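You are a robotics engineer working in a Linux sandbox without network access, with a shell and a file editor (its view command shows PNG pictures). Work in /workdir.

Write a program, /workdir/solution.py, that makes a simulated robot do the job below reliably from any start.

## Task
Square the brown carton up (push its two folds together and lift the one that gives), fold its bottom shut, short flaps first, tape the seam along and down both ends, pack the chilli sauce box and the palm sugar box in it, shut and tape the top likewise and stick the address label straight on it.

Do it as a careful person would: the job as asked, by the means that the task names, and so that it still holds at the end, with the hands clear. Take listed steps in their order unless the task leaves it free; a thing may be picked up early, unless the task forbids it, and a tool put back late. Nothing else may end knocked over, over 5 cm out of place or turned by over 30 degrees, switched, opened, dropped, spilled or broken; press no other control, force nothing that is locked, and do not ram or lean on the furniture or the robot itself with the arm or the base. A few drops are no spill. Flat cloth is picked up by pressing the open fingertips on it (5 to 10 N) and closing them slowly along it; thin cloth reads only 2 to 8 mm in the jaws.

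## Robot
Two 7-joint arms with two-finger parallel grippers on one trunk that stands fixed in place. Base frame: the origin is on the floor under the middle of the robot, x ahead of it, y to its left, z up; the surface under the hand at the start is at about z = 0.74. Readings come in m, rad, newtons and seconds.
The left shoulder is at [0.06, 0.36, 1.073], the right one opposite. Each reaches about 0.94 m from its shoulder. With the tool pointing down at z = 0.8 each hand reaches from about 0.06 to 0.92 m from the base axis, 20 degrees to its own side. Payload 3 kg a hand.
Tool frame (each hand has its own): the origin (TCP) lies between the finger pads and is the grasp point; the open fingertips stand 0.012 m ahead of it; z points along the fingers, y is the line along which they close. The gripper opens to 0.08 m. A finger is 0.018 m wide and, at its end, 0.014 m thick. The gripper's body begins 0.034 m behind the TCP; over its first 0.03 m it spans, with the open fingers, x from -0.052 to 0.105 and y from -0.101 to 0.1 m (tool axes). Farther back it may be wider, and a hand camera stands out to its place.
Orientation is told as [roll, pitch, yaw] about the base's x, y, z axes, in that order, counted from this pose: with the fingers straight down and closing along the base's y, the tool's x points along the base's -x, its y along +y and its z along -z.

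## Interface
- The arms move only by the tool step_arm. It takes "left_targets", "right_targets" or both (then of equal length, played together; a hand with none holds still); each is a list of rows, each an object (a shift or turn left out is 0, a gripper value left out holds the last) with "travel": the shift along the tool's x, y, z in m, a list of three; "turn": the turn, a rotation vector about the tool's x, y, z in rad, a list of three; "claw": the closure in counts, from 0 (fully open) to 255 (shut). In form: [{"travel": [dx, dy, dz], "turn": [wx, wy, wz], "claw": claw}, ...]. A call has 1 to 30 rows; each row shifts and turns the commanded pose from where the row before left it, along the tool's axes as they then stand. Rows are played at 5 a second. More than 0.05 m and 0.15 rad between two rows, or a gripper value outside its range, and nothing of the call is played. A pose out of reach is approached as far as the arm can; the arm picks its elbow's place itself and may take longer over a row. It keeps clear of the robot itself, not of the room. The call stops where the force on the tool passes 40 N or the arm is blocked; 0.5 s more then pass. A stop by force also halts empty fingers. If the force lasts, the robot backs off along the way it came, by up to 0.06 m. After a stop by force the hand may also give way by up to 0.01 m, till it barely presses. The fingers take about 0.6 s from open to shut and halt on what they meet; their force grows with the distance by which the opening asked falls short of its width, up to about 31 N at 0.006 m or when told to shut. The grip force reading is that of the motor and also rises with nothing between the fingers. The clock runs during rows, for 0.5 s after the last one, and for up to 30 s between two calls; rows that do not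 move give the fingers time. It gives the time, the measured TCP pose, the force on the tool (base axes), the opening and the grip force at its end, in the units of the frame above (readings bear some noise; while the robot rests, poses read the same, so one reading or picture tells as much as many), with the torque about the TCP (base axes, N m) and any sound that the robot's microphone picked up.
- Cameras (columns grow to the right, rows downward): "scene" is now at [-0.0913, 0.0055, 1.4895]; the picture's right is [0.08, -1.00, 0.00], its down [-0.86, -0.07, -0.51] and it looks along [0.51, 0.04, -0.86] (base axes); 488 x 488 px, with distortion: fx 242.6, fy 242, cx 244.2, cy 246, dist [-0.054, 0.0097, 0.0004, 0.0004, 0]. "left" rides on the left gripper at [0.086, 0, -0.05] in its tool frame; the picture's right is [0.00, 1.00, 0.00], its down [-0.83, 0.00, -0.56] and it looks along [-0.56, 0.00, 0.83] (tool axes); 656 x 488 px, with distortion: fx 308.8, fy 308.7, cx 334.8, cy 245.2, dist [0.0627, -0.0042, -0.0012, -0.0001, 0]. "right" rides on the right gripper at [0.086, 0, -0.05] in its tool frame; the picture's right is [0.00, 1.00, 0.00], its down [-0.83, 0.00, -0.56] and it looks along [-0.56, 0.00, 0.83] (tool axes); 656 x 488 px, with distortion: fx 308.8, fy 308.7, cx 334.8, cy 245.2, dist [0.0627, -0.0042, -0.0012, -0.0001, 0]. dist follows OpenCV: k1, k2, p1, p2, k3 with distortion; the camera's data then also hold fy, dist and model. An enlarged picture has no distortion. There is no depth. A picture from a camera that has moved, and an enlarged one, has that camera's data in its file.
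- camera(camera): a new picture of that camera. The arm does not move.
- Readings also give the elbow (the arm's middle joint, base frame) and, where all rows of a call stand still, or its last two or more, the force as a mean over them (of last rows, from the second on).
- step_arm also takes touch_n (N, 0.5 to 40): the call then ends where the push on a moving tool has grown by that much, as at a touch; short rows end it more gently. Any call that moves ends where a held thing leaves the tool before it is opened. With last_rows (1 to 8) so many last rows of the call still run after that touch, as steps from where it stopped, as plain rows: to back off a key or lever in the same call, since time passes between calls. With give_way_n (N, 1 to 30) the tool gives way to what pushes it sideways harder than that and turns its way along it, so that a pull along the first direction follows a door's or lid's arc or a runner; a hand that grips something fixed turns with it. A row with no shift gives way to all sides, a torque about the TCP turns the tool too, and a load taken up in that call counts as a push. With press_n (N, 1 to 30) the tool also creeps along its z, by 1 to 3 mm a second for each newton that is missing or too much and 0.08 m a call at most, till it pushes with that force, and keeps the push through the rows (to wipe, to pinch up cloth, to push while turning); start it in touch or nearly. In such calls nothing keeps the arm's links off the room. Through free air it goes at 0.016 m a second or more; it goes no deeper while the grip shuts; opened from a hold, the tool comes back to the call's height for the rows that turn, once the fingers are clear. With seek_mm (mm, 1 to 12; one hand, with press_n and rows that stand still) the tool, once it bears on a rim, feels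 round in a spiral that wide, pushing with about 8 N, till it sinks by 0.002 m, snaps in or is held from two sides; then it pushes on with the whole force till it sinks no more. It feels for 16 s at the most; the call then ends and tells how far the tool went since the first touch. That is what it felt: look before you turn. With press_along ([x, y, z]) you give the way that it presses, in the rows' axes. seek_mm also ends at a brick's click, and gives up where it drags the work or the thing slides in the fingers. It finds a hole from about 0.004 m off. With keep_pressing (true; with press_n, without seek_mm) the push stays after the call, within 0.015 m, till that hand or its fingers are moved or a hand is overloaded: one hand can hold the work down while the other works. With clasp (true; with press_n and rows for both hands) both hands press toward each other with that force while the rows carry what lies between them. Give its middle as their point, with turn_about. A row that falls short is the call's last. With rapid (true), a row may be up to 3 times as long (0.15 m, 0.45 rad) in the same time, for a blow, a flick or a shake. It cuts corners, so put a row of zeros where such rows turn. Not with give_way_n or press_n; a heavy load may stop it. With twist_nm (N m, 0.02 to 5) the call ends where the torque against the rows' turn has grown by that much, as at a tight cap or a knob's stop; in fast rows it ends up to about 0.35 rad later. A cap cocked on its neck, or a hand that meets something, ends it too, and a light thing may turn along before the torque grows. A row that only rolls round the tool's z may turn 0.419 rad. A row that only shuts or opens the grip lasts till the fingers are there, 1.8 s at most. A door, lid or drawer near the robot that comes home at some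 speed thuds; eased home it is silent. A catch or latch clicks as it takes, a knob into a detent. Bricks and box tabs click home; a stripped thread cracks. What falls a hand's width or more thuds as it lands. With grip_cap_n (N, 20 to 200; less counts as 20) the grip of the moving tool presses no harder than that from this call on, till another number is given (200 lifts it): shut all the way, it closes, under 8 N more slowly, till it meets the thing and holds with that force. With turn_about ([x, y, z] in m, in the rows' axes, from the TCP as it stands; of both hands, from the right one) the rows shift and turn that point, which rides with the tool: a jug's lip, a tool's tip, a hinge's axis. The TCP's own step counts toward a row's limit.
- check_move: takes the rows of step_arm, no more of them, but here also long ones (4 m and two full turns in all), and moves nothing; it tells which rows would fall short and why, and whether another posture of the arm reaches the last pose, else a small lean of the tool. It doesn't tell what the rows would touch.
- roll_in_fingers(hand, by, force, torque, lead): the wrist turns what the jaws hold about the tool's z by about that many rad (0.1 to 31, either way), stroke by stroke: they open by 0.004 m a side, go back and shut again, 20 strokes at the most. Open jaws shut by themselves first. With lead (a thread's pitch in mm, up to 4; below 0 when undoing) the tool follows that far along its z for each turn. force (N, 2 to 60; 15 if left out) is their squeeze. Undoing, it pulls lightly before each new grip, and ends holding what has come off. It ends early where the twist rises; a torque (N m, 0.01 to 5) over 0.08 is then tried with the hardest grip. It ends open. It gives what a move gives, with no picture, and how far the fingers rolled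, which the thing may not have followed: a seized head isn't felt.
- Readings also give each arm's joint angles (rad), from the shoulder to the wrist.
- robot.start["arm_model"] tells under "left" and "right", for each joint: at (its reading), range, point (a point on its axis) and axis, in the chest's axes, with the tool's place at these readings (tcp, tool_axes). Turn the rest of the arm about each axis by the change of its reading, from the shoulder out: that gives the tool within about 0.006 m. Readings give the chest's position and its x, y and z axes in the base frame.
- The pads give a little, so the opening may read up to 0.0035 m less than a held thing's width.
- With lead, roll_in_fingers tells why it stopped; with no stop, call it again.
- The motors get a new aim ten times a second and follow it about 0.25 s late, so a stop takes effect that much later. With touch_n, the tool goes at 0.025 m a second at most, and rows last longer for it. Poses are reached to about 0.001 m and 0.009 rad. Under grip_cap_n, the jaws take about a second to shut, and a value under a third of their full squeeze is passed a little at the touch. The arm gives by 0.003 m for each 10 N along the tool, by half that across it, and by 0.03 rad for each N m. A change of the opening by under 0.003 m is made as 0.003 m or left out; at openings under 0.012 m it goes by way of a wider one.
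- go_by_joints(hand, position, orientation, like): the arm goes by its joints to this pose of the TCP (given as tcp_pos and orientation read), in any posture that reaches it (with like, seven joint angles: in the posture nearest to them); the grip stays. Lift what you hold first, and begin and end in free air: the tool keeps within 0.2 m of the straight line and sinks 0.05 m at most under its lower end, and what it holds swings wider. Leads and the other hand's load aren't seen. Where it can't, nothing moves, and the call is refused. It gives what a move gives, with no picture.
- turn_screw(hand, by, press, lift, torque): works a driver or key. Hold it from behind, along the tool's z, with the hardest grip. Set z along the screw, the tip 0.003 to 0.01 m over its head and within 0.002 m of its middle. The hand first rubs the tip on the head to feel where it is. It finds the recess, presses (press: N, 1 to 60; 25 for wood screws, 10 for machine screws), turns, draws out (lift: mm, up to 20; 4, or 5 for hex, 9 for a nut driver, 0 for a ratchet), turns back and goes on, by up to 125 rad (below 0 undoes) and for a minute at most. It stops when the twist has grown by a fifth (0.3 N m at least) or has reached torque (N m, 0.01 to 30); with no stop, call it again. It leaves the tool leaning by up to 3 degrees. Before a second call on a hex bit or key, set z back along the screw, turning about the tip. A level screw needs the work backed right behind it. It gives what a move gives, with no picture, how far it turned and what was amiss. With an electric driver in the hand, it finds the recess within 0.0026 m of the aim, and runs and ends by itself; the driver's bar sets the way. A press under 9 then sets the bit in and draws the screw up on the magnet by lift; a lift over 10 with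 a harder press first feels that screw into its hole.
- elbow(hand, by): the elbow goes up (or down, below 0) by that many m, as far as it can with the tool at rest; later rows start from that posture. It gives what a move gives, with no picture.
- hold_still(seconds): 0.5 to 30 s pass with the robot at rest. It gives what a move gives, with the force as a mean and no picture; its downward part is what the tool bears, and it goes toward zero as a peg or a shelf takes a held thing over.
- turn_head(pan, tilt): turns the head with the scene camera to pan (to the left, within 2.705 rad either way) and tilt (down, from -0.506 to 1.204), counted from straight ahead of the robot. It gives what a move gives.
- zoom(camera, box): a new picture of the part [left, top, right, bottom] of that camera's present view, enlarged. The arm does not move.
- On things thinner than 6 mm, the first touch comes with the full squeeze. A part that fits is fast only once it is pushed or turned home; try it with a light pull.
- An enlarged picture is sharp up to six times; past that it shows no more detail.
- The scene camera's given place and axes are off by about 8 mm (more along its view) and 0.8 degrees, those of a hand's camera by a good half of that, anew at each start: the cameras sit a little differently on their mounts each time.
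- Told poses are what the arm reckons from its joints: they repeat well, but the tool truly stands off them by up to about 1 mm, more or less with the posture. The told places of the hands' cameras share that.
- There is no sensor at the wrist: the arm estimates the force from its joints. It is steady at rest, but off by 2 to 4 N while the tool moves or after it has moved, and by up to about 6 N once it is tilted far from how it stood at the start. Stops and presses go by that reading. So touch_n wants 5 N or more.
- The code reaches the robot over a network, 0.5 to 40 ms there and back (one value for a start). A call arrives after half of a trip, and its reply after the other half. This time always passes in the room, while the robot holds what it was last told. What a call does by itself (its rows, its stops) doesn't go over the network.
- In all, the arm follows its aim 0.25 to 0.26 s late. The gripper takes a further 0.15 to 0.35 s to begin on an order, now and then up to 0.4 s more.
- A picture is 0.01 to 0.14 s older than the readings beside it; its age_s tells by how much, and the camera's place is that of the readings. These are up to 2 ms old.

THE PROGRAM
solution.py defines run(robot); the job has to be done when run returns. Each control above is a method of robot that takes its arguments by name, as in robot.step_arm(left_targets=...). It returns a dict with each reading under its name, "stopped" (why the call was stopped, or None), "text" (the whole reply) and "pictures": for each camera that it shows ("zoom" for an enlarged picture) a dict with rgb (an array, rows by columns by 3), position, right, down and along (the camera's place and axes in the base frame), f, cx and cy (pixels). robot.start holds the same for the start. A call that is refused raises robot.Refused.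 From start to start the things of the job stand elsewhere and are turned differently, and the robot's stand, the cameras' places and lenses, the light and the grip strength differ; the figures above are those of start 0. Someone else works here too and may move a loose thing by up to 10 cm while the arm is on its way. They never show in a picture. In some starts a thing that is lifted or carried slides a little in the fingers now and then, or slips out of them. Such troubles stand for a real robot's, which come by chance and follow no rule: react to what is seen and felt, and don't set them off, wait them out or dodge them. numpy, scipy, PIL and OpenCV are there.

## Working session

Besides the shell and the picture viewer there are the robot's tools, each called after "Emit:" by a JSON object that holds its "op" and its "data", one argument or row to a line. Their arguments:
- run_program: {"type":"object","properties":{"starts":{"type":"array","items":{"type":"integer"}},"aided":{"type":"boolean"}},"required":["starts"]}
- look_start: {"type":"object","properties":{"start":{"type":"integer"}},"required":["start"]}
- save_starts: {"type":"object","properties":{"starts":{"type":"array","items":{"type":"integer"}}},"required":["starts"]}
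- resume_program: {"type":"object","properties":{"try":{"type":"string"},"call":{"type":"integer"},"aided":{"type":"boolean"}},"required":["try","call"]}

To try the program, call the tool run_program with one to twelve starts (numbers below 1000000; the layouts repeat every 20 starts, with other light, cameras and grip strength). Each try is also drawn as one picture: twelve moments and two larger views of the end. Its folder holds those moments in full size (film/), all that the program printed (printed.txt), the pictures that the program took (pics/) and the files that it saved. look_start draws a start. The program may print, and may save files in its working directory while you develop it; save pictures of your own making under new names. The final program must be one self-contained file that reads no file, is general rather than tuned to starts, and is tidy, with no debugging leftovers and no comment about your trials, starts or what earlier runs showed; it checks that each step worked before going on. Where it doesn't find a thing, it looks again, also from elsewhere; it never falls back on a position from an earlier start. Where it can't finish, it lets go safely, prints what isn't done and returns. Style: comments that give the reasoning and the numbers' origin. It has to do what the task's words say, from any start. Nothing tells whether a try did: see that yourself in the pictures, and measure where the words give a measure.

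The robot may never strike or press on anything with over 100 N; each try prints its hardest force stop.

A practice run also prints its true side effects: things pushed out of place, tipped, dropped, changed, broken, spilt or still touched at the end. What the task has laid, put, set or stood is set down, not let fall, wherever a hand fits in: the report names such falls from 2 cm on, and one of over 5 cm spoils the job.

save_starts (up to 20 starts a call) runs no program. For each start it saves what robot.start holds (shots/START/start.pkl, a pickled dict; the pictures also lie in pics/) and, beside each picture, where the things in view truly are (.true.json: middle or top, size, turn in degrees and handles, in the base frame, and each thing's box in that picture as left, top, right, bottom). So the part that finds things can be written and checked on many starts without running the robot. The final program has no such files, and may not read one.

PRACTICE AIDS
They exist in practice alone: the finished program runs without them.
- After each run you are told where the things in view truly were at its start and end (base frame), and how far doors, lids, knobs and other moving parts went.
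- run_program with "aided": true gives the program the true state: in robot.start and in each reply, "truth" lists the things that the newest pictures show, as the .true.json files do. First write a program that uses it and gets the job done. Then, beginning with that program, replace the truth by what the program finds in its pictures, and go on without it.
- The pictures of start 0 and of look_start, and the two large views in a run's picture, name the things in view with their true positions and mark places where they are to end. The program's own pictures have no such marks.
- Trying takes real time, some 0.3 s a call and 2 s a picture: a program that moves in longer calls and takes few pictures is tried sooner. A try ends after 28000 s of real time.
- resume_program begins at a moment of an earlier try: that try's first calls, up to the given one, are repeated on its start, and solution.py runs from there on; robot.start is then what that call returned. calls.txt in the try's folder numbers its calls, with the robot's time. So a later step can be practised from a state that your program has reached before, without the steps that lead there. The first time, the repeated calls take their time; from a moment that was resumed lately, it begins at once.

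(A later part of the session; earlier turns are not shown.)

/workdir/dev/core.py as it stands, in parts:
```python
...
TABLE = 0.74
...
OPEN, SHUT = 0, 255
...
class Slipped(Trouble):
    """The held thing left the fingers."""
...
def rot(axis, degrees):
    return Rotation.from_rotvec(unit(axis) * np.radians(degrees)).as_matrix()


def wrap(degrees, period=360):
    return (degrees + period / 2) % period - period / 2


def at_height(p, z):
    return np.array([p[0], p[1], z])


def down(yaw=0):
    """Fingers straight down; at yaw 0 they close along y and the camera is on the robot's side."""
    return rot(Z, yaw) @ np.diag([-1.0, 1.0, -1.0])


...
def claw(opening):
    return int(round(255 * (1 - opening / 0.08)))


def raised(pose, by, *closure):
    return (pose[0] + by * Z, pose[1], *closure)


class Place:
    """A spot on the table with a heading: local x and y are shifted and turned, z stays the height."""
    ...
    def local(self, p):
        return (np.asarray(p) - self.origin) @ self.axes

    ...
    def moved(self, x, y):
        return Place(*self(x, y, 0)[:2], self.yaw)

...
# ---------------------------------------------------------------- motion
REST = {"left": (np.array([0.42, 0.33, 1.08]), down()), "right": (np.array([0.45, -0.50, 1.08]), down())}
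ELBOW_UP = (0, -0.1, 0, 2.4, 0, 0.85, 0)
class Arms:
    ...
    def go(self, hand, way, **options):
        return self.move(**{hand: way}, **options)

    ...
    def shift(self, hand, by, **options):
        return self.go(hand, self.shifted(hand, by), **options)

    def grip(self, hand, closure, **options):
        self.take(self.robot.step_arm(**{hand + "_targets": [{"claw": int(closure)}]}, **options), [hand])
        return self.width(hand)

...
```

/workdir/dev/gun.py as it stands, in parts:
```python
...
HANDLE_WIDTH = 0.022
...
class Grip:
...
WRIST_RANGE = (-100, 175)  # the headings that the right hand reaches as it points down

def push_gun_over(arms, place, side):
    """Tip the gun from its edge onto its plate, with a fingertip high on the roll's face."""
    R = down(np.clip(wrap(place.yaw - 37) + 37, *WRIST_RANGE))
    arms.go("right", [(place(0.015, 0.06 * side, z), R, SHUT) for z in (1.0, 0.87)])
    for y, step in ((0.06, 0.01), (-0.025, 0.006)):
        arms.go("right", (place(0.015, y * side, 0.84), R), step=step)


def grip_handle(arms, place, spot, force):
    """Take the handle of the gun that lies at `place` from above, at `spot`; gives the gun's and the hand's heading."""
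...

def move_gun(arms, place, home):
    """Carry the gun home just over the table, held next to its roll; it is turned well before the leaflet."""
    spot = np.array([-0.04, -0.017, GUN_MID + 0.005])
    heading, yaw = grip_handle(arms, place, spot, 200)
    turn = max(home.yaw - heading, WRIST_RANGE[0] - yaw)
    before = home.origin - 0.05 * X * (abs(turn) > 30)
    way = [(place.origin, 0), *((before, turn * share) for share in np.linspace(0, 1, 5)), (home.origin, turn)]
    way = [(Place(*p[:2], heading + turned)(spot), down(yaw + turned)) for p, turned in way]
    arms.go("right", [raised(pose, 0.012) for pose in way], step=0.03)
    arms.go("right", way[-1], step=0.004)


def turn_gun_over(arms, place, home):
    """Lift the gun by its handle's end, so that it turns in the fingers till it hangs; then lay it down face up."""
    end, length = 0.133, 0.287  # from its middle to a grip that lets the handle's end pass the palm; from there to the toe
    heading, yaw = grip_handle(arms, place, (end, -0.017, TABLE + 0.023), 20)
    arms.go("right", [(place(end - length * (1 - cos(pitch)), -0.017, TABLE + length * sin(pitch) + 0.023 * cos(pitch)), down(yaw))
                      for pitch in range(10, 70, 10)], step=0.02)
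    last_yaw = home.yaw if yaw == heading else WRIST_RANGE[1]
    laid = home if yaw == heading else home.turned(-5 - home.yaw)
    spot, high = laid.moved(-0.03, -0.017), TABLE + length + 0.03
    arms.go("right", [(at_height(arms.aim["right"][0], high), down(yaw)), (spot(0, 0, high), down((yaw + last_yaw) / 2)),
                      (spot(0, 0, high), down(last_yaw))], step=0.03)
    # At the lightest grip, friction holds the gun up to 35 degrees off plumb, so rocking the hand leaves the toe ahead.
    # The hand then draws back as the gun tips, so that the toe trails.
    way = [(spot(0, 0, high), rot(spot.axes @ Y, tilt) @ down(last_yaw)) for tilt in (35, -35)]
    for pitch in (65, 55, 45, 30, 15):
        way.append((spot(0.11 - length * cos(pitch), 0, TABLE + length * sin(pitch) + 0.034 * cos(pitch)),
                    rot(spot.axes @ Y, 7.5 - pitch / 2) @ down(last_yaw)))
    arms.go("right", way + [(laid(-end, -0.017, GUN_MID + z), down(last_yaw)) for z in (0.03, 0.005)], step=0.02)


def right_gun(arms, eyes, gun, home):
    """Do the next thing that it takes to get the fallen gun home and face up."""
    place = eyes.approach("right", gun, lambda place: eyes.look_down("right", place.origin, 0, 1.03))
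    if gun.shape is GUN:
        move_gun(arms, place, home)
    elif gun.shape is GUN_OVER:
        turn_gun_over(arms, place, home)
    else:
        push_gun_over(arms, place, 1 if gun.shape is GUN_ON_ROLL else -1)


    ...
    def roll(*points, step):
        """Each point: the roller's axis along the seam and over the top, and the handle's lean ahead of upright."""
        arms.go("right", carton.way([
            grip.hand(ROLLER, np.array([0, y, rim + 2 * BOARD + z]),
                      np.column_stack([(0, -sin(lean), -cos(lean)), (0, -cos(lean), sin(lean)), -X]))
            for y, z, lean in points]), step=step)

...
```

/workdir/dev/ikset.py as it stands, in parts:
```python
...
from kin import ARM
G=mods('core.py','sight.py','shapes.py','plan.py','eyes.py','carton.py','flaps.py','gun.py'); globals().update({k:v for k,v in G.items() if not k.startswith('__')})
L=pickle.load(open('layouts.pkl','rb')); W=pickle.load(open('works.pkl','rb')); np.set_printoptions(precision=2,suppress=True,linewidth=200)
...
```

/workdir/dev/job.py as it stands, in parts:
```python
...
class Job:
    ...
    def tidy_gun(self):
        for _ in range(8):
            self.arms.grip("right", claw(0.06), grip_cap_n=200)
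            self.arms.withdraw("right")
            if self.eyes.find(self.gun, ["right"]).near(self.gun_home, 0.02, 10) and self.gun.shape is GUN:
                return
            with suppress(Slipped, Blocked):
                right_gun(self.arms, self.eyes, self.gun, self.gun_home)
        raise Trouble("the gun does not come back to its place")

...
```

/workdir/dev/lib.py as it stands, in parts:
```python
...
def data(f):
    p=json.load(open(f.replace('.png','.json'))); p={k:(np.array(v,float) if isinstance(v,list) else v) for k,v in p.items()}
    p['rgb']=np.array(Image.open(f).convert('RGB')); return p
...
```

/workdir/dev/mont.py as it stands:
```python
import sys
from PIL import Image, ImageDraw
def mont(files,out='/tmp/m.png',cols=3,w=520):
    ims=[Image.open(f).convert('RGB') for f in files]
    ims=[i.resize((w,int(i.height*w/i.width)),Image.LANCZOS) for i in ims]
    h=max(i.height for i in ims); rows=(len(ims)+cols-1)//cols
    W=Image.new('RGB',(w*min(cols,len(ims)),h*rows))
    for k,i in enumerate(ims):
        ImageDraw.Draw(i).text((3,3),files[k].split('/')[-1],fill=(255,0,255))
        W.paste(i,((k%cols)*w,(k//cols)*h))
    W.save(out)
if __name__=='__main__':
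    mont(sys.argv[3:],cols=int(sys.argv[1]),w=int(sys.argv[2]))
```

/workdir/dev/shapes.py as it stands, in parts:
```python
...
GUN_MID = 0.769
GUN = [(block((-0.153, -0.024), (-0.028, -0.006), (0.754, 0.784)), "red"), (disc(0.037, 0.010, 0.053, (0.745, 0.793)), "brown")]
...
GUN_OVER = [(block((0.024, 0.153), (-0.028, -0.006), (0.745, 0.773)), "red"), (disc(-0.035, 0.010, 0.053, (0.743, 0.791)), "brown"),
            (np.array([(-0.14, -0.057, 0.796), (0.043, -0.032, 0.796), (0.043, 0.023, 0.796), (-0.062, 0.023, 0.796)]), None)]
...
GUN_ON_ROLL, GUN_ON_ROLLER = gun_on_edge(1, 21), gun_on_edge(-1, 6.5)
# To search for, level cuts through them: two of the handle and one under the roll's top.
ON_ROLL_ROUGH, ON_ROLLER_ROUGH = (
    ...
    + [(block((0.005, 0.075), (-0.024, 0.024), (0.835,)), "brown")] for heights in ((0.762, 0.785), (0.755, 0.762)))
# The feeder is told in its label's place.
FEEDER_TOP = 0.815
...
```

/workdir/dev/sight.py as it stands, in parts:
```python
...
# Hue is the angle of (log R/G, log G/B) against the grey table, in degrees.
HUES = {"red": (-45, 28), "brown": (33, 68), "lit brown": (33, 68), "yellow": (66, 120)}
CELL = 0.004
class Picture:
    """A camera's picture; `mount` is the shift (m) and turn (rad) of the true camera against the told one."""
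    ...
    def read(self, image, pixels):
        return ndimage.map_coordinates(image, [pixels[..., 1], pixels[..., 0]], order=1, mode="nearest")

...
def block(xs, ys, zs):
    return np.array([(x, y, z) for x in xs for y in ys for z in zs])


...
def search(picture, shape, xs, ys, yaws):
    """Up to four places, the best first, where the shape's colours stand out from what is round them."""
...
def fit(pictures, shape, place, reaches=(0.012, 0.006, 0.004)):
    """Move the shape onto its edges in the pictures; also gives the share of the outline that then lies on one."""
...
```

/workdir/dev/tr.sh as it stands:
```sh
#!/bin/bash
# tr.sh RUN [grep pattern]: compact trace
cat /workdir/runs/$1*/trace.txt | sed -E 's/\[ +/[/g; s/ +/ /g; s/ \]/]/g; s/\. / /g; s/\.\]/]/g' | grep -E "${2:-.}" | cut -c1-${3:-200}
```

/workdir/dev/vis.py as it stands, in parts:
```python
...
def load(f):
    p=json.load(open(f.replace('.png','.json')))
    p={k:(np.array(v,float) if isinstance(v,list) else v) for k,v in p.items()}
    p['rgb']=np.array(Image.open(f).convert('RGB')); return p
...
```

Emit:
{"op": "run_program", "data": {
  "starts": [0,10,6,19],
  "aided": true
}}

```text
start 0: the program ran to its end; ended at 85 s after 66 calls; force stops 0; side effects: none; picture: runs/091_start0/film.png
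truly, at the start (base frame, m): brown carton middle [0.43, -0.037, 0.742], turned -68.0 degrees; chilli sauce box middle [0.462, 0.191, 0.775], turned 8.0 degrees; brown carton inside top [0.388, -0.054, 0.828], turned -68.0 degrees; palm sugar box middle [0.472, 0.337, 0.765], turned -175.0 degrees; address label middle [0.646, 0.199, 0.815], turned -116.0 degrees; leaflet middle [0.78, -0.174, 0.873], turned -93.0 degrees; brown carton back top flap middle [0.581, -0.16, 0.752], turned to 0.0 degrees (shut 90.0, open 0.0); brown carton back wall middle [0.494, -0.195, 0.752], turned to 178.0 degrees (shut 90.0, open 0.0); label feeder middle [0.67, 0.188, 0.777], turned -116.0 degrees; brown carton back bottom flap middle [0.407, -0.23, 0.752], turned to 0.0 degrees (shut 90.0, open 0.0); brown carton front top flap middle [0.517, -0.002, 0.742], turned to 0.0 degrees (shut 90.0, open 0.0); brown carton left top flap middle [0.5, 0.029, 0.749], turned to 0.0 degrees (shut 90.0, open 0.0); red tape gun middle [0.589, -0.509, 0.769], turned 16.0 degrees; brown carton left wall middle [0.417, -0.005, 0.749], turned to 2.0 degrees (shut 90.0, open 0.0); brown carton front bottom flap middle [0.343, -0.073, 0.742], turned to 0.0 degrees (shut 90.0, open 0.0); jar lid middle [0.565, 0.67, 0.755], turned -90.0 degrees
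truly, at the end (base frame, m): brown carton middle [0.43, -0.037, 0.742], turned -68.0 degrees; chilli sauce box middle [0.462, 0.191, 0.775], turned 8.0 degrees; brown carton inside top [0.388, -0.054, 0.828], turned -68.0 degrees; palm sugar box middle [0.472, 0.337, 0.765], turned -175.0 degrees; address label middle [0.646, 0.199, 0.815], turned -116.0 degrees; brown carton right bottom flap middle [0.423, -0.261, 0.745], turned to -0.0 degrees (shut 90.0, open 0.0); label feeder middle [0.67, 0.188, 0.777], turned -116.0 degrees; brown carton back bottom flap middle [0.407, -0.23, 0.752], turned to 0.0 degrees (shut 90.0, open 0.0); brown carton right wall middle [0.507, -0.228, 0.745], turned to 2.0 degrees (shut 90.0, open 0.0)
truly, parts that move: brown carton back top flap turns from 90 (shut) to 0 (open) degrees: 0 at the start, 0 to 0 on the way, 0 at the end; brown carton back wall turns from 90 (shut) to 0 (open) degrees: 178 at the start, 178 to 178 on the way, 178 at the end; brown carton back bottom flap turns from 90 (shut) to 0 (open) degrees: 0 at the start, 0 to 0 on the way, 0 at the end; brown carton front top flap turns from 90 (shut) to 0 (open) degrees: 0 at the start, 0 to 0 on the way, 0 at the end; brown carton left top flap turns from 90 (shut) to 0 (open) degrees: 0 at the start, 0 to 0 on the way, 0 at the end; brown carton left wall turns from 90 (shut) to 0 (open) degrees: 2 at the start, 2 to 2 on the way, 2 at the end; brown carton front bottom flap turns from 90 (shut) to 0 (open) degrees: 0 at the start, 0 to 0 on the way, 0 at the end; brown carton left bottom flap turns from 90 (shut) to 0 (open) degrees: 0 at the start, 0 to 0 on the way, 0 at the end
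12 ON_ROLL(0.68,-0.56,103)0.87 ON_ROLL(0.77,-0.54,106)0.77
TROUBLE call 63 gone [('extra', 1613), ('tidy_gun', 1431), ('find', 1600)]

start 10: the program ran to its end; ended at 66 s after 48 calls; force stops 0; side effects: none; picture: runs/091_start10/film.png
truly, at the start (base frame, m): brown carton middle [0.605, -0.245, 0.742], turned -90.0 degrees; chilli sauce box middle [0.55, -0.04, 0.775], turned 2.0 degrees; brown carton inside top [0.56, -0.245, 0.828], turned -90.0 degrees; palm sugar box middle [0.616, 0.131, 0.765], turned -1.0 degrees; address label middle [0.725, 0.005, 0.815], turned -90.0 degrees; brown carton back bottom flap middle [0.511, -0.415, 0.752], turned to 0.0 degrees (shut 90.0, open 0.0); brown carton back wall middle [0.605, -0.415, 0.752], turned to 178.0 degrees (shut 90.0, open 0.0); brown carton front bottom flap middle [0.511, -0.245, 0.742], turned to 0.0 degrees (shut 90.0, open 0.0); label feeder middle [0.751, 0.005, 0.777], turned -90.0 degrees; brown carton left bottom flap middle [0.515, -0.21, 0.749], turned to 0.0 degrees (shut 90.0, open 0.0); brown carton left wall middle [0.605, -0.21, 0.749], turned to 2.0 degrees (shut 90.0, open 0.0); brown carton back top flap middle [0.699, -0.415, 0.752], turned to 0.0 degrees (shut 90.0, open 0.0); brown carton front top flap middle [0.699, -0.245, 0.742], turned to 0.0 degrees (shut 90.0, open 0.0); brown carton left top flap middle [0.695, -0.21, 0.749], turned to 0.0 degrees (shut 90.0, open 0.0)
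truly, at the end (base frame, m): brown carton middle [0.605, -0.245, 0.742], turned -90.0 degrees; chilli sauce box middle [0.55, -0.04, 0.775], turned 2.0 degrees; brown carton inside top [0.56, -0.245, 0.828], turned -90.0 degrees; palm sugar box middle [0.616, 0.131, 0.765], turned -1.0 degrees; address label middle [0.725, 0.005, 0.815], turned -90.0 degrees; brown carton back bottom flap middle [0.511, -0.415, 0.752], turned to 0.0 degrees (shut 90.0, open 0.0); brown carton right bottom flap middle [0.515, -0.45, 0.745], turned to -0.0 degrees (shut 90.0, open 0.0); brown carton back wall middle [0.605, -0.415, 0.752], turned to 178.0 degrees (shut 90.0, open 0.0); brown carton back top flap middle [0.699, -0.415, 0.752], turned to 0.0 degrees (shut 90.0, open 0.0); brown carton front bottom flap middle [0.511, -0.245, 0.742], turned to 0.0 degrees (shut 90.0, open 0.0); jar lid middle [0.665, 0.47, 0.755], turned -90.0 degrees; brown carton left bottom flap middle [0.515, -0.21, 0.749], turned to 0.0 degrees (shut 90.0, open 0.0)
truly, parts that move: brown carton back bottom flap turns from 90 (shut) to 0 (open) degrees: 0 at the start, 0 to 0 on the way, 0 at the end; brown carton back wall turns from 90 (shut) to 0 (open) degrees: 178 at the start, 178 to 178 on the way, 178 at the end; brown carton front bottom flap turns from 90 (shut) to 0 (open) degrees: 0 at the start, 0 to 0 on the way, 0 at the end; brown carton left bottom flap turns from 90 (shut) to 0 (open) degrees: 0 at the start, 0 to 0 on the way, 0 at the end; brown carton left wall turns from 90 (shut) to 0 (open) degrees: 2 at the start, 2 to 2 on the way, 2 at the end; brown carton back top flap turns from 90 (shut) to 0 (open) degrees: 0 at the start, 0 to 0 on the way, 0 at the end; brown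 carton front top flap turns from 90 (shut) to 0 (open) degrees: 0 at the start, 0 to 0 on the way, 0 at the end; brown carton left top flap turns from 90 (shut) to 0 (open) degrees: 0 at the start, 0 to 0 on the way, 0 at the end
12 ON_ROLL(0.69,-0.75,113)0.92
TROUBLE call 45 gone [('extra', 1613), ('tidy_gun', 1431), ('find', 1600)]

start 6: the program ran to its end; ended at 67 s after 48 calls; force stops 0; side effects: none; picture: runs/091_start6/film.png
truly, at the start (base frame, m): brown carton middle [0.711, -0.214, 0.742], turned -113.0 degrees; chilli sauce box middle [0.718, -0.005, 0.775], turned -163.0 degrees; brown carton inside top [0.67, -0.197, 0.828], turned -113.0 degrees; palm sugar box middle [0.581, 0.215, 0.765], turned 112.0 degrees; address label middle [0.756, 0.176, 0.815], turned -122.0 degrees; brown carton back bottom flap middle [0.558, -0.333, 0.752], turned to 0.0 degrees (shut 90.0, open 0.0); brown carton right bottom flap middle [0.547, -0.367, 0.745], turned to -0.0 degrees (shut 90.0, open 0.0); brown carton front bottom flap middle [0.625, -0.177, 0.742], turned to 0.0 degrees (shut 90.0, open 0.0); brown carton left bottom flap middle [0.642, -0.146, 0.749], turned to 0.0 degrees (shut 90.0, open 0.0); brown carton back wall middle [0.644, -0.37, 0.752], turned to 178.0 degrees (shut 90.0, open 0.0); brown carton left wall middle [0.725, -0.182, 0.749], turned to 2.0 degrees (shut 90.0, open 0.0); brown carton back top flap middle [0.73, -0.407, 0.752], turned to 0.0 degrees (shut 90.0, open 0.0); label feeder middle [0.778, 0.162, 0.777], turned -122.0 degrees; brown carton front top flap middle [0.797, -0.251, 0.742], turned to 0.0 degrees (shut 90.0, open 0.0); brown carton left top flap middle [0.808, -0.218,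 0.749], turned to 0.0 degrees (shut 90.0, open 0.0)
truly, at the end (base frame, m): brown carton middle [0.703, -0.196, 0.742], turned -114.0 degrees; chilli sauce box middle [0.718, 0.003, 0.775], turned -169.0 degrees; brown carton inside top [0.662, -0.178, 0.828], turned -114.0 degrees; palm sugar box middle [0.581, 0.215, 0.765], turned 112.0 degrees; address label middle [0.756, 0.176, 0.815], turned -122.0 degrees; brown carton right bottom flap middle [0.536, -0.346, 0.745], turned to -0.0 degrees (shut 90.0, open 0.0); brown carton back bottom flap middle [0.547, -0.312, 0.752], turned to 0.0 degrees (shut 90.0, open 0.0); brown carton right wall middle [0.618, -0.383, 0.745], turned to 2.0 degrees (shut 90.0, open 0.0); brown carton back wall middle [0.633, -0.351, 0.752], turned to 178.0 degrees (shut 90.0, open 0.0); brown carton right top flap middle [0.7, -0.42, 0.745], turned to 0.1 degrees (shut 90.0, open 0.0); brown carton back top flap middle [0.718, -0.39, 0.752], turned to 0.0 degrees (shut 90.0, open 0.0)
truly, parts that move: brown carton back bottom flap turns from 90 (shut) to 0 (open) degrees: 0 at the start, 0 to 0 on the way, 0 at the end; brown carton right bottom flap turns from 90 (shut) to 0 (open) degrees: -0 at the start, -0 to -0 on the way, -0 at the end; brown carton front bottom flap turns from 90 (shut) to 0 (open) degrees: 0 at the start, 0 to 0 on the way, 0 at the end; brown carton left bottom flap turns from 90 (shut) to 0 (open) degrees: 0 at the start, 0 to 0 on the way, 0 at the end; brown carton back wall turns from 90 (shut) to 0 (open) degrees: 178 at the start, 178 to 178 on the way, 178 at the end; brown carton left wall turns from 90 (shut) to 0 (open) degrees: 2 at the start, 2 to 2 on the way, 2 at the end; brown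 carton back top flap turns from 90 (shut) to 0 (open) degrees: 0 at the start, 0 to 0 on the way, 0 at the end; brown carton front top flap turns from 90 (shut) to 0 (open) degrees: 0 at the start, 0 to 0 on the way, 0 at the end
12 ON_ROLL(0.68,-0.73,104)0.58
TROUBLE call 45 gone [('extra', 1613), ('tidy_gun', 1431), ('find', 1600)]

start 19: the program ran to its end; ended at 82 s after 59 calls; force stops 0; side effects: none; picture: runs/091_start19/film.png
truly, at the start (base frame, m): brown carton middle [0.515, -0.264, 0.742], turned -78.0 degrees; chilli sauce box middle [0.398, -0.048, 0.775], turned -36.0 degrees; brown carton inside top [0.471, -0.273, 0.828], turned -78.0 degrees; palm sugar box middle [0.468, 0.145, 0.765], turned -18.0 degrees; address label middle [0.556, 0.016, 0.815], turned -86.0 degrees; brown carton back bottom flap middle [0.457, -0.449, 0.752], turned to 0.0 degrees (shut 90.0, open 0.0); brown carton back wall middle [0.549, -0.43, 0.752], turned to 178.0 degrees (shut 90.0, open 0.0); label feeder middle [0.582, 0.018, 0.777], turned -86.0 degrees; red tape gun middle [0.522, -0.624, 0.769], turned 13.0 degrees; brown carton back top flap middle [0.641, -0.411, 0.752], turned to 0.0 degrees (shut 90.0, open 0.0); brown carton front bottom flap middle [0.423, -0.283, 0.742], turned to 0.0 degrees (shut 90.0, open 0.0); brown carton left bottom flap middle [0.42, -0.248, 0.749], turned to 0.0 degrees (shut 90.0, open 0.0); brown carton left wall middle [0.508, -0.229, 0.749], turned to 2.0 degrees (shut 90.0, open 0.0); brown carton front top flap middle [0.607, -0.245, 0.742], turned to 0.0 degrees (shut 90.0, open 0.0); brown carton left top flap middle [0.596, -0.211, 0.749], turned to 0.0 degrees (shut 90.0, open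 0.0); leaflet middle [0.83, -0.256, 0.873], turned -77.0 degrees
truly, at the end (base frame, m): brown carton middle [0.5, -0.23, 0.742], turned -76.0 degrees; chilli sauce box middle [0.398, -0.048, 0.775], turned -36.0 degrees; brown carton inside top [0.457, -0.24, 0.829], turned -76.0 degrees; palm sugar box middle [0.468, 0.145, 0.765], turned -18.0 degrees; address label middle [0.556, 0.016, 0.815], turned -86.0 degrees; brown carton back bottom flap middle [0.449, -0.417, 0.752], turned to 0.0 degrees (shut 90.0, open 0.0); brown carton back wall middle [0.54, -0.395, 0.752], turned to 178.0 degrees (shut 90.0, open 0.0); jar lid middle [0.565, 0.47, 0.755], turned -90.0 degrees; brown carton back top flap middle [0.632, -0.372, 0.752], turned to 0.1 degrees (shut 90.0, open 0.0); brown carton front bottom flap middle [0.409, -0.252, 0.742], turned to 0.2 degrees (shut 90.0, open 0.0); jar lid middle [0.565, 0.56, 0.755], turned -90.0 degrees; brown carton left bottom flap middle [0.405, -0.217, 0.749], turned to 0.0 degrees (shut 90.0, open 0.0)
truly, parts that move: brown carton back bottom flap turns from 90 (shut) to 0 (open) degrees: 0 at the start, 0 to 0 on the way, 0 at the end; brown carton back wall turns from 90 (shut) to 0 (open) degrees: 178 at the start, 178 to 178 on the way, 178 at the end; brown carton back top flap turns from 90 (shut) to 0 (open) degrees: 0 at the start, 0 to 0.1 on the way, 0.1 at the end; brown carton front bottom flap turns from 90 (shut) to 0 (open) degrees: 0 at the start, 0 to 0.2 on the way, 0.2 at the end; brown carton left bottom flap turns from 90 (shut) to 0 (open) degrees: 0 at the start, 0 to 0 on the way, 0 at the end; brown carton left wall turns from 90 (shut) to 0 (open) degrees: 2 at the start, 2 to 2 on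 the way, 2 at the end; brown carton front top flap turns from 90 (shut) to 0 (open) degrees: 0 at the start, 0 to 0 on the way, 0 at the end; brown carton left top flap turns from 90 (shut) to 0 (open) degrees: 0 at the start, 0 to 0 on the way, 0 at the end
12 ON_ROLL(0.67,-0.68,104)0.90 ON_ROLL(0.76,-0.65,105)0.85
TROUBLE call 56 gone [('extra', 1613), ('tidy_gun', 1431), ('find', 1600)]
```

```bash
cd /workdir/runs; rm -f /tmp/m.png; python3 ../dev/mont.py 4 450 $(for s in 0 10 6 19; do ls 091_start$s/pics/*zoom.png | tail -2; done); ../dev/tr.sh 091_start0 '' 170 | sed -n '40,66p' | sed -E 's/q\[[^]]*\]//'
```

```text
36 36 step grip_gun:1055 r[0.499 -0.555 0.775] F[-3 1 6] w0.0601  
37 38 step grip_gun:1055 r[0.499 -0.554 0.775] F[-2 0 2] w0.0218  
38 44 step :0 r[0.66 -0.549 1.023] F[-0 2 -2] w0.0218  
39 45 step :0 r[0.656 -0.553 1.03] F[-1 2 -3] w0.0218  
40 46 step tidy_gun:1429 r[0.656 -0.552 1.03] F[-1 2 2] w0.0601  
41 47 step tidy_gun withdraw:234 r[0.656 -0.553 1.05] F[-1 1 2] w0.0601  
42 51 go_b tidy_gun withdraw:235 r[0.45 -0.499 1.08] F[4 -0 0] w0.0601  
43 camera tidy_gun find:1599 scene
# gunpic 43 GUN_ON_ROLL 0.675 -0.563 103.0 {'name': 'red tape gun', 'centre': [0.675, -0.563, 0.789], 'size': [0.307, 0.125, 0.058], 'yaw': 103.0, 'tilt': 90, 'foot_top_z
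44 zoom tidy_gun find:1603 scene
45 52 step approach look_down:591 r[0.56 -0.562 1.03] F[2 2 2] w0.0601  
46 camera approach look_down:592 right
# approach gun (0.6785, -0.5636, 104.4 deg) err -1.3 -3.3 1.4 0.89
47 56 step right_gun push_gun_over:1073 r[0.616 -0.564 0.87] F[2 1 1] w0.0000  
48 57 step right_gun push_gun_over:1075 r[0.617 -0.563 0.841] F[2 0 3] w0.0000  
49 61 step right_gun push_gun_over:1075 r[0.7 -0.543 0.84] F[1 -0 1] w0.0000  
50 62 step tidy_gun:1429 r[0.699 -0.543 0.84] F[3 2 1] w0.0601  
51 64 step tidy_gun withdraw:234 r[0.7 -0.543 1.05] F[2 -1 1] w0.0601  
52 67 go_b tidy_gun withdraw:235 r[0.45 -0.5 1.08] F[4 1 0] w0.0601  
53 camera tidy_gun find:1599 scene
# gunpic 53 GUN_ON_ROLL 0.772 -0.537 106.0 {'name': 'red tape gun', 'centre': [0.772, -0.537, 0.789], 'size': [0.307, 0.125, 0.058], 'yaw': 106.0, 'tilt': 90, 'foot_top_z
54 zoom tidy_gun find:1603 scene
55 69 step approach look_down:591 r[0.656 -0.536 1.03] F[1 3 1] w0.0601  
56 camera approach look_down:592 right
# approach gun (0.7763, -0.5377, 107.2 deg) err -1.9 -3.9 1.2 0.85
57 73 step right_gun push_gun_over:1073 r[0.715 -0.542 0.871] F[1 0 -0] w0.0000  
58 74 step right_gun push_gun_over:1075 r[0.714 -0.541 0.84] F[1 -0 2] w0.0000  
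```

View /tmp/m.png

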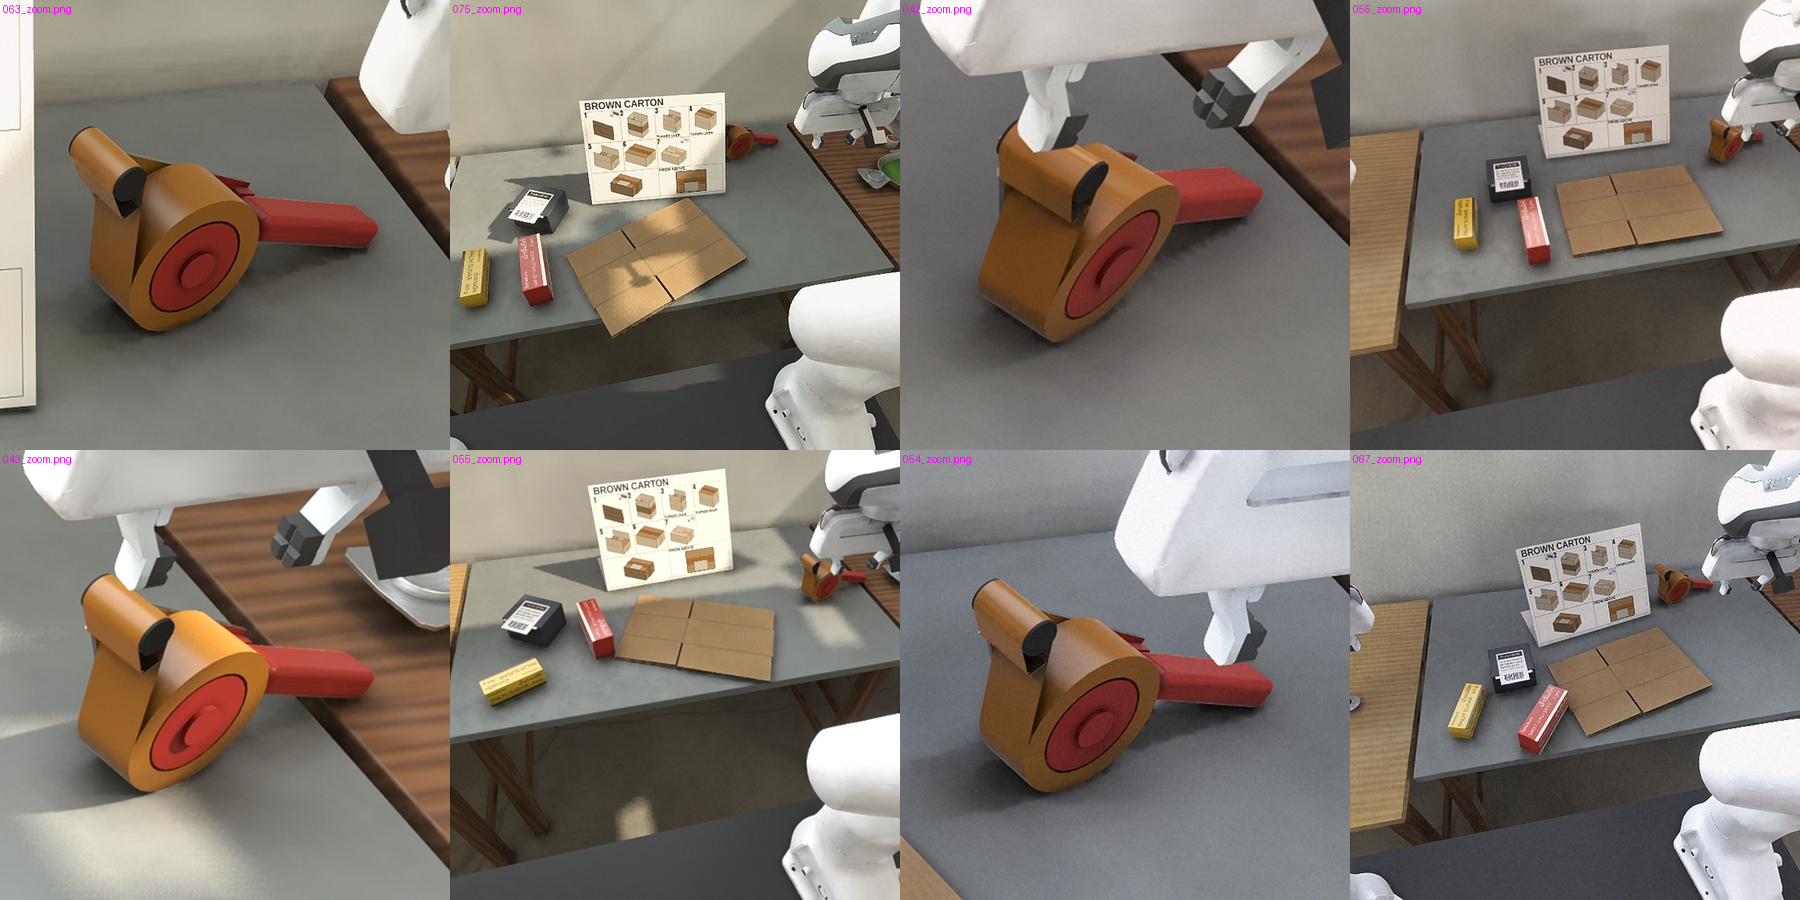

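```bash
cd /workdir/dev; python3 - <<'E'
def sub(f,a,b):
    s=open(f).read(); assert s.count(a)==1,(f,a,s.count(a)); open(f,'w').write(s.replace(a,b))
s=open('gun.py').read()
i,j=s.index('def push_gun_over'),s.index('def turn_gun_over')
s=s[:i]+'''def grip_fallen(arms, place, spot, width, force=200):
    """Take the gun that lies at `place` from above, at `spot`; gives the gun's and the hand's heading."""
    heading = wrap(place.yaw - 80) + 80
    yaw = heading if heading < WRIST_RANGE[1] else heading - 180
    pose = (place(spot), down(yaw))
    arms.go("right", [(at_height(pose[0], 1.0), pose[1], claw(min(width + 0.03, 0.08))), raised(pose, 0.035)])
    if arms.go("right", pose, step=0.005, touch_n=12) or abs(arms.grip("right", SHUT, grip_cap_n=force) - width) > 0.006:
        raise Slipped("the gun does not come between the fingers")
    return heading, yaw


def move_gun(arms, place, goal, spot, width):
    """Carry the gun just over the table, and turn it well before the leaflet; tells whether the wrist allowed all of the turn."""
    heading, yaw = grip_fallen(arms, place, spot, width)
    turn = max(goal.yaw - heading, WRIST_RANGE[0] - yaw)
    before = goal.origin - 0.05 * X * (abs(turn) > 30)
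    way = [(place.origin, 0), *((before, turn * share) for share in np.linspace(0, 1, 5)), (goal.origin, turn)]
    way = [(Place(*p[:2], heading + turned)(spot), down(yaw + turned)) for p, turned in way]
    arms.go("right", [raised(pose, 0.012) for pose in way], step=0.03)
    arms.go("right", way[-1], step=0.004)
    return yaw == heading


def lay_gun_flat(arms, place, home, side):
    """Carry the gun home by its roll's top, tilt it well past its balance and let it down onto its plate."""
    goal = home.moved(0, 0.075 * side)
    if move_gun(arms, place, goal, (0.03, -0.002 * side, 0.833), 0.053):
        (p, R), edge = arms.aim["right"], goal(0, -0.027 * side, TABLE)
        tilts = [rot(goal.axes @ X, side * angle) for angle in range(10, 51, 10)]  # any more, and the hand meets the table
        arms.go("right", [(edge + tilt @ (p - edge), tilt @ R) for tilt in tilts], step=0.01)
        arms.grip("right", OPEN)
        arms.shift("right", -0.06 * arms.aim["right"][1][:, 2], step=0.008)


'''+s[j:]
open('gun.py','w').write(s)
sub('gun.py','grip_handle(arms, place, (end, -0.017, TABLE + 0.023), 20)','grip_fallen(arms, place, (end, -0.017, TABLE + 0.023), HANDLE_WIDTH, 20)')
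sub('gun.py','move_gun(arms, place, home)','move_gun(arms, place, home, (-0.04, -0.017, GUN_MID + 0.005), HANDLE_WIDTH)')
sub('gun.py','push_gun_over(arms, place, 1 if','lay_gun_flat(arms, place, home, 1 if')
sub('core.py','np.array([0.45, -0.50, 1.08])','np.array([0.45, -0.52, 1.14])')
sub('job.py','self.arms.grip("right", claw(0.06), grip_cap_n=200)','self.arms.grip("right", OPEN, grip_cap_n=200)')
s=open('shapes.py').read()
i,j=s.index('# To search for, level'),s.index('# The feeder is told')
s=s[:i]+'''# To search for, upright blocks: the sloping handle in two pieces, and the roll.
ON_ROLL_ROUGH, ON_ROLLER_ROUGH = (
    [(block(xs, (-0.015, 0.015), (z - 0.013, z + 0.013)), "red") for xs, z in zip(((-0.147, -0.105), (-0.105, -0.06)), heights)]
    + [(block((-0.01, 0.09), (-0.024, 0.024), (0.765, 0.825)), "warm")] for heights in ((0.759, 0.775), (0.754, 0.759)))
'''+s[j:]
open('shapes.py','w').write(s)
sub('sight.py','"yellow": (66, 120)}','"yellow": (66, 120), "warm": (-45, 68)}')
E
cat > gunset.py <<'E'
from ikset import *
import re
for d in sorted(sum([glob.glob('/workdir/runs/'+r+'*') for r in sys.argv[1:]],[])):
    S=pickle.load(open(d+'/state1.pkl','rb')); pics=sorted(glob.glob(d+'/pics/*_scene.png'))[1:]; k=-1; fr,le=S['edges']
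    for l in open(d+'/trace.txt'):
        if re.match(r'\d+ camera.* scene',l): k+=1
        if re.match(r'\d+ .* turn_head|\d+ \d+ turn',l): k+=1
        if l.startswith('# gunpic'):
            w=l.split(); name=w[3]; T=Place(*map(float,w[4:7])); P=Picture(data(pics[k]),S['mounts']['scene']); out=[]
            for n,r in(('GUN',GUN),('GUN_OVER',GUN_OVER),('GUN_ON_ROLL',ON_ROLL_ROUGH),('GUN_ON_ROLLER',ON_ROLLER_ROUGH)):
                if n==name:
                    c=search(P,r,(fr,fr+.5),(le-1.15,le+.05),range(-180,180,6)); e=[np.linalg.norm(p.origin-T.origin)+abs(wrap(p.yaw-T.yaw))*.002 for p in c]; b=int(np.argmin(e))
                    print(d[-7:],pics[k][-13:-10],n,T,'rank',b,np.round(T.local(c[b].origin)[:2]*1000),wrap(c[b].yaw-T.yaw),'fit',*[(np.round(T.local(p.origin)[:2]*1000),round(wrap(p.yaw-T.yaw)),round(s,2)) for p,s in[fit([P],G[n],c[b])]])
E
python3 gunset.py 091
```

```text
_start0 062 GUN_ON_ROLL (0.6750, -0.5630, 103.0 deg) rank 0 [  9. -91.] 11.0 fit (array([   3., -106.]), 2, np.float64(0.69))
_start0 074 GUN_ON_ROLL (0.7720, -0.5370, 106.0 deg) rank 3 [-14. -31.] 56.0 fit (array([-112.,    0.]), 98, np.float64(0.24))
start10 054 GUN_ON_ROLL (0.6940, -0.7510, 113.0 deg) rank 1 [ -2. -90.] 1.0 fit (array([  -2., -103.]), 2, np.float64(0.44))
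start19 053 GUN_ON_ROLL (0.6660, -0.6770, 104.0 deg) rank 0 [  7. -92.] 4.0 fit (array([   3., -103.]), 2, np.float64(0.57))
start19 066 GUN_ON_ROLL (0.7610, -0.6500, 105.0 deg) rank 0 [ 97. -48.] 33.0 fit (array([ 91., -46.]), 30, np.float64(0.23))
_start6 054 GUN_ON_ROLL (0.6760, -0.7350, 104.0 deg) rank 0 [  2. -81.] 10.0 fit (array([ -4., -96.]), -2, np.float64(0.54))
```

```bash
cd /workdir/dev; ls; wc -l core.py sight.py shapes.py plan.py eyes.py carton.py flaps.py gun.py boxes.py label.py job.py wrap.py xdrop.py; cat all.sh; cat xdrop.py; cat gunset.py
```

```text
all.sh
base.py
boxes.py
carton.py
clr.py
core.py
dbg.py
dry.py
e1.py
e2.py
e3.py
eyes.py
findset.py
flaps.py
gun.py
gunset.py
ikset.py
job.py
kin.py
label.py
layouts.pkl
lib.py
locset.py
mk.sh
mont.py
old
plan.py
res.py
rollset.py
rooms.py
shapes.py
sight.py
sq.py
sq17.py
sweep.py
sweep2.py
tapeset.py
tr.sh
truth.py
vis.py
works.pkl
wrap.py
xdrop.py
  235 core.py
  219 sight.py
   37 shapes.py
   50 plan.py
  122 eyes.py
  219 carton.py
   92 flaps.py
  193 gun.py
   70 boxes.py
   49 label.py
  195 job.py
   82 wrap.py
   31 xdrop.py
 1594 total
#!/bin/bash
cd /workdir/dev; ./mk.sh core.py sight.py shapes.py plan.py eyes.py carton.py flaps.py gun.py boxes.py label.py job.py "$@"
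LAST=0
def true_gun(T):
    t=T.get('red tape gun')
    if not t: return None,None
    h=np.array(t['handles'][0]); tilt=t.get('tilt',0)
    sh=GUN if tilt<45 else GUN_OVER if tilt>135 else GUN_ON_ROLL if h[2]>0.764 else GUN_ON_ROLLER
    d=np.array(t['centre'])-h; yaw=t['yaw']+(180 if d[0]*cos(t['yaw'])+d[1]*sin(t['yaw'])<0 else 0)+(180 if sh is GUN_OVER else 0)
    return sh,Place(*t['centre'][:2],wrap(yaw))
NAMES={id(globals()[n]):n for n in('GUN','GUN_OVER','GUN_ON_ROLL','GUN_ON_ROLLER')}
def extra(job,spy):
    a=job.arms; a.withdraw(); job.eyes=e=Eyes(spy,a); e.calibrate(job.flat); g=job.gun; job.gun_home=e.find(g); job.carton=Sleeve(Place(.5,-.08,15))
    pickle.dump(dict(mounts=e.mounts,edges=(e.front,e.left)),open('state1.pkl','wb'))
    _find=Eyes.find; seq=[]
    def find(s,t,hands=HANDS):
        s.look('scene'); sh,P=true_gun(spy.T)
        if sh is None: raise Trouble('gone')
        print('# gunpic',spy.n,NAMES[id(sh)],*P.origin[:2],P.yaw,spy.T['red tape gun'],file=LOG,flush=True)
        if USE_TRUTH:
            t.shape=sh; t.place,share=fit([s.close_up(sh,P)],sh,P); seq.append('%s(%.2f,%.2f,%.0f)%.2f'%(NAMES[id(sh)][4:],*P.origin[:2],P.yaw,share)); return t.place
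        r=_find(s,t,hands); seq.append('%s(%.2f,%.2f,%.0f)'%(NAMES[id(sh)][4:],*P.origin[:2],P.yaw)+('' if t.shape is sh and r.near(P,0.02,8) else 'WRONG %s %s'%(NAMES[id(t.shape)],r))); return r
    Eyes.find=find
    rng=np.random.default_rng(int(abs(job.gun_home.origin[0])*1e6))
    for k in range(N):
        stage=[12,11,10,9,12,8,13,10,11,9][k%10]; seq.clear()
        try:
            with suppress(Slipped):
                grip_gun(a,e,g); way=raising_way(g.place,15,Grip()); a.go('right',way[1:stage+1],step=0.03)
                if stage==13: a.shift('right',np.array([rng.uniform(-.05,0),rng.uniform(0,.1),0.05]))
            job.tidy_gun()
        finally: print(stage,*seq)
USE_TRUTH=True; N=8
from ikset import *
import re
for d in sorted(sum([glob.glob('/workdir/runs/'+r+'*') for r in sys.argv[1:]],[])):
    S=pickle.load(open(d+'/state1.pkl','rb')); pics=sorted(glob.glob(d+'/pics/*_scene.png'))[1:]; k=-1; fr,le=S['edges']
    for l in open(d+'/trace.txt'):
        if re.match(r'\d+ camera.* scene',l): k+=1
        if re.match(r'\d+ .* turn_head|\d+ \d+ turn',l): k+=1
        if l.startswith('# gunpic'):
            w=l.split(); name=w[3]; T=Place(*map(float,w[4:7])); P=Picture(data(pics[k]),S['mounts']['scene']); out=[]
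            for n,r in(('GUN',GUN),('GUN_OVER',GUN_OVER),('GUN_ON_ROLL',ON_ROLL_ROUGH),('GUN_ON_ROLLER',ON_ROLLER_ROUGH)):
                if n==name:
                    c=search(P,r,(fr,fr+.5),(le-1.15,le+.05),range(-180,180,6)); e=[np.linalg.norm(p.origin-T.origin)+abs(wrap(p.yaw-T.yaw))*.002 for p in c]; b=int(np.argmin(e))
                    print(d[-7:],pics[k][-13:-10],n,T,'rank',b,np.round(T.local(c[b].origin)[:2]*1000),wrap(c[b].yaw-T.yaw),'fit',*[(np.round(T.local(p.origin)[:2]*1000),round(wrap(p.yaw-T.yaw)),round(s,2)) for p,s in[fit([P],G[n],c[b])]])
```

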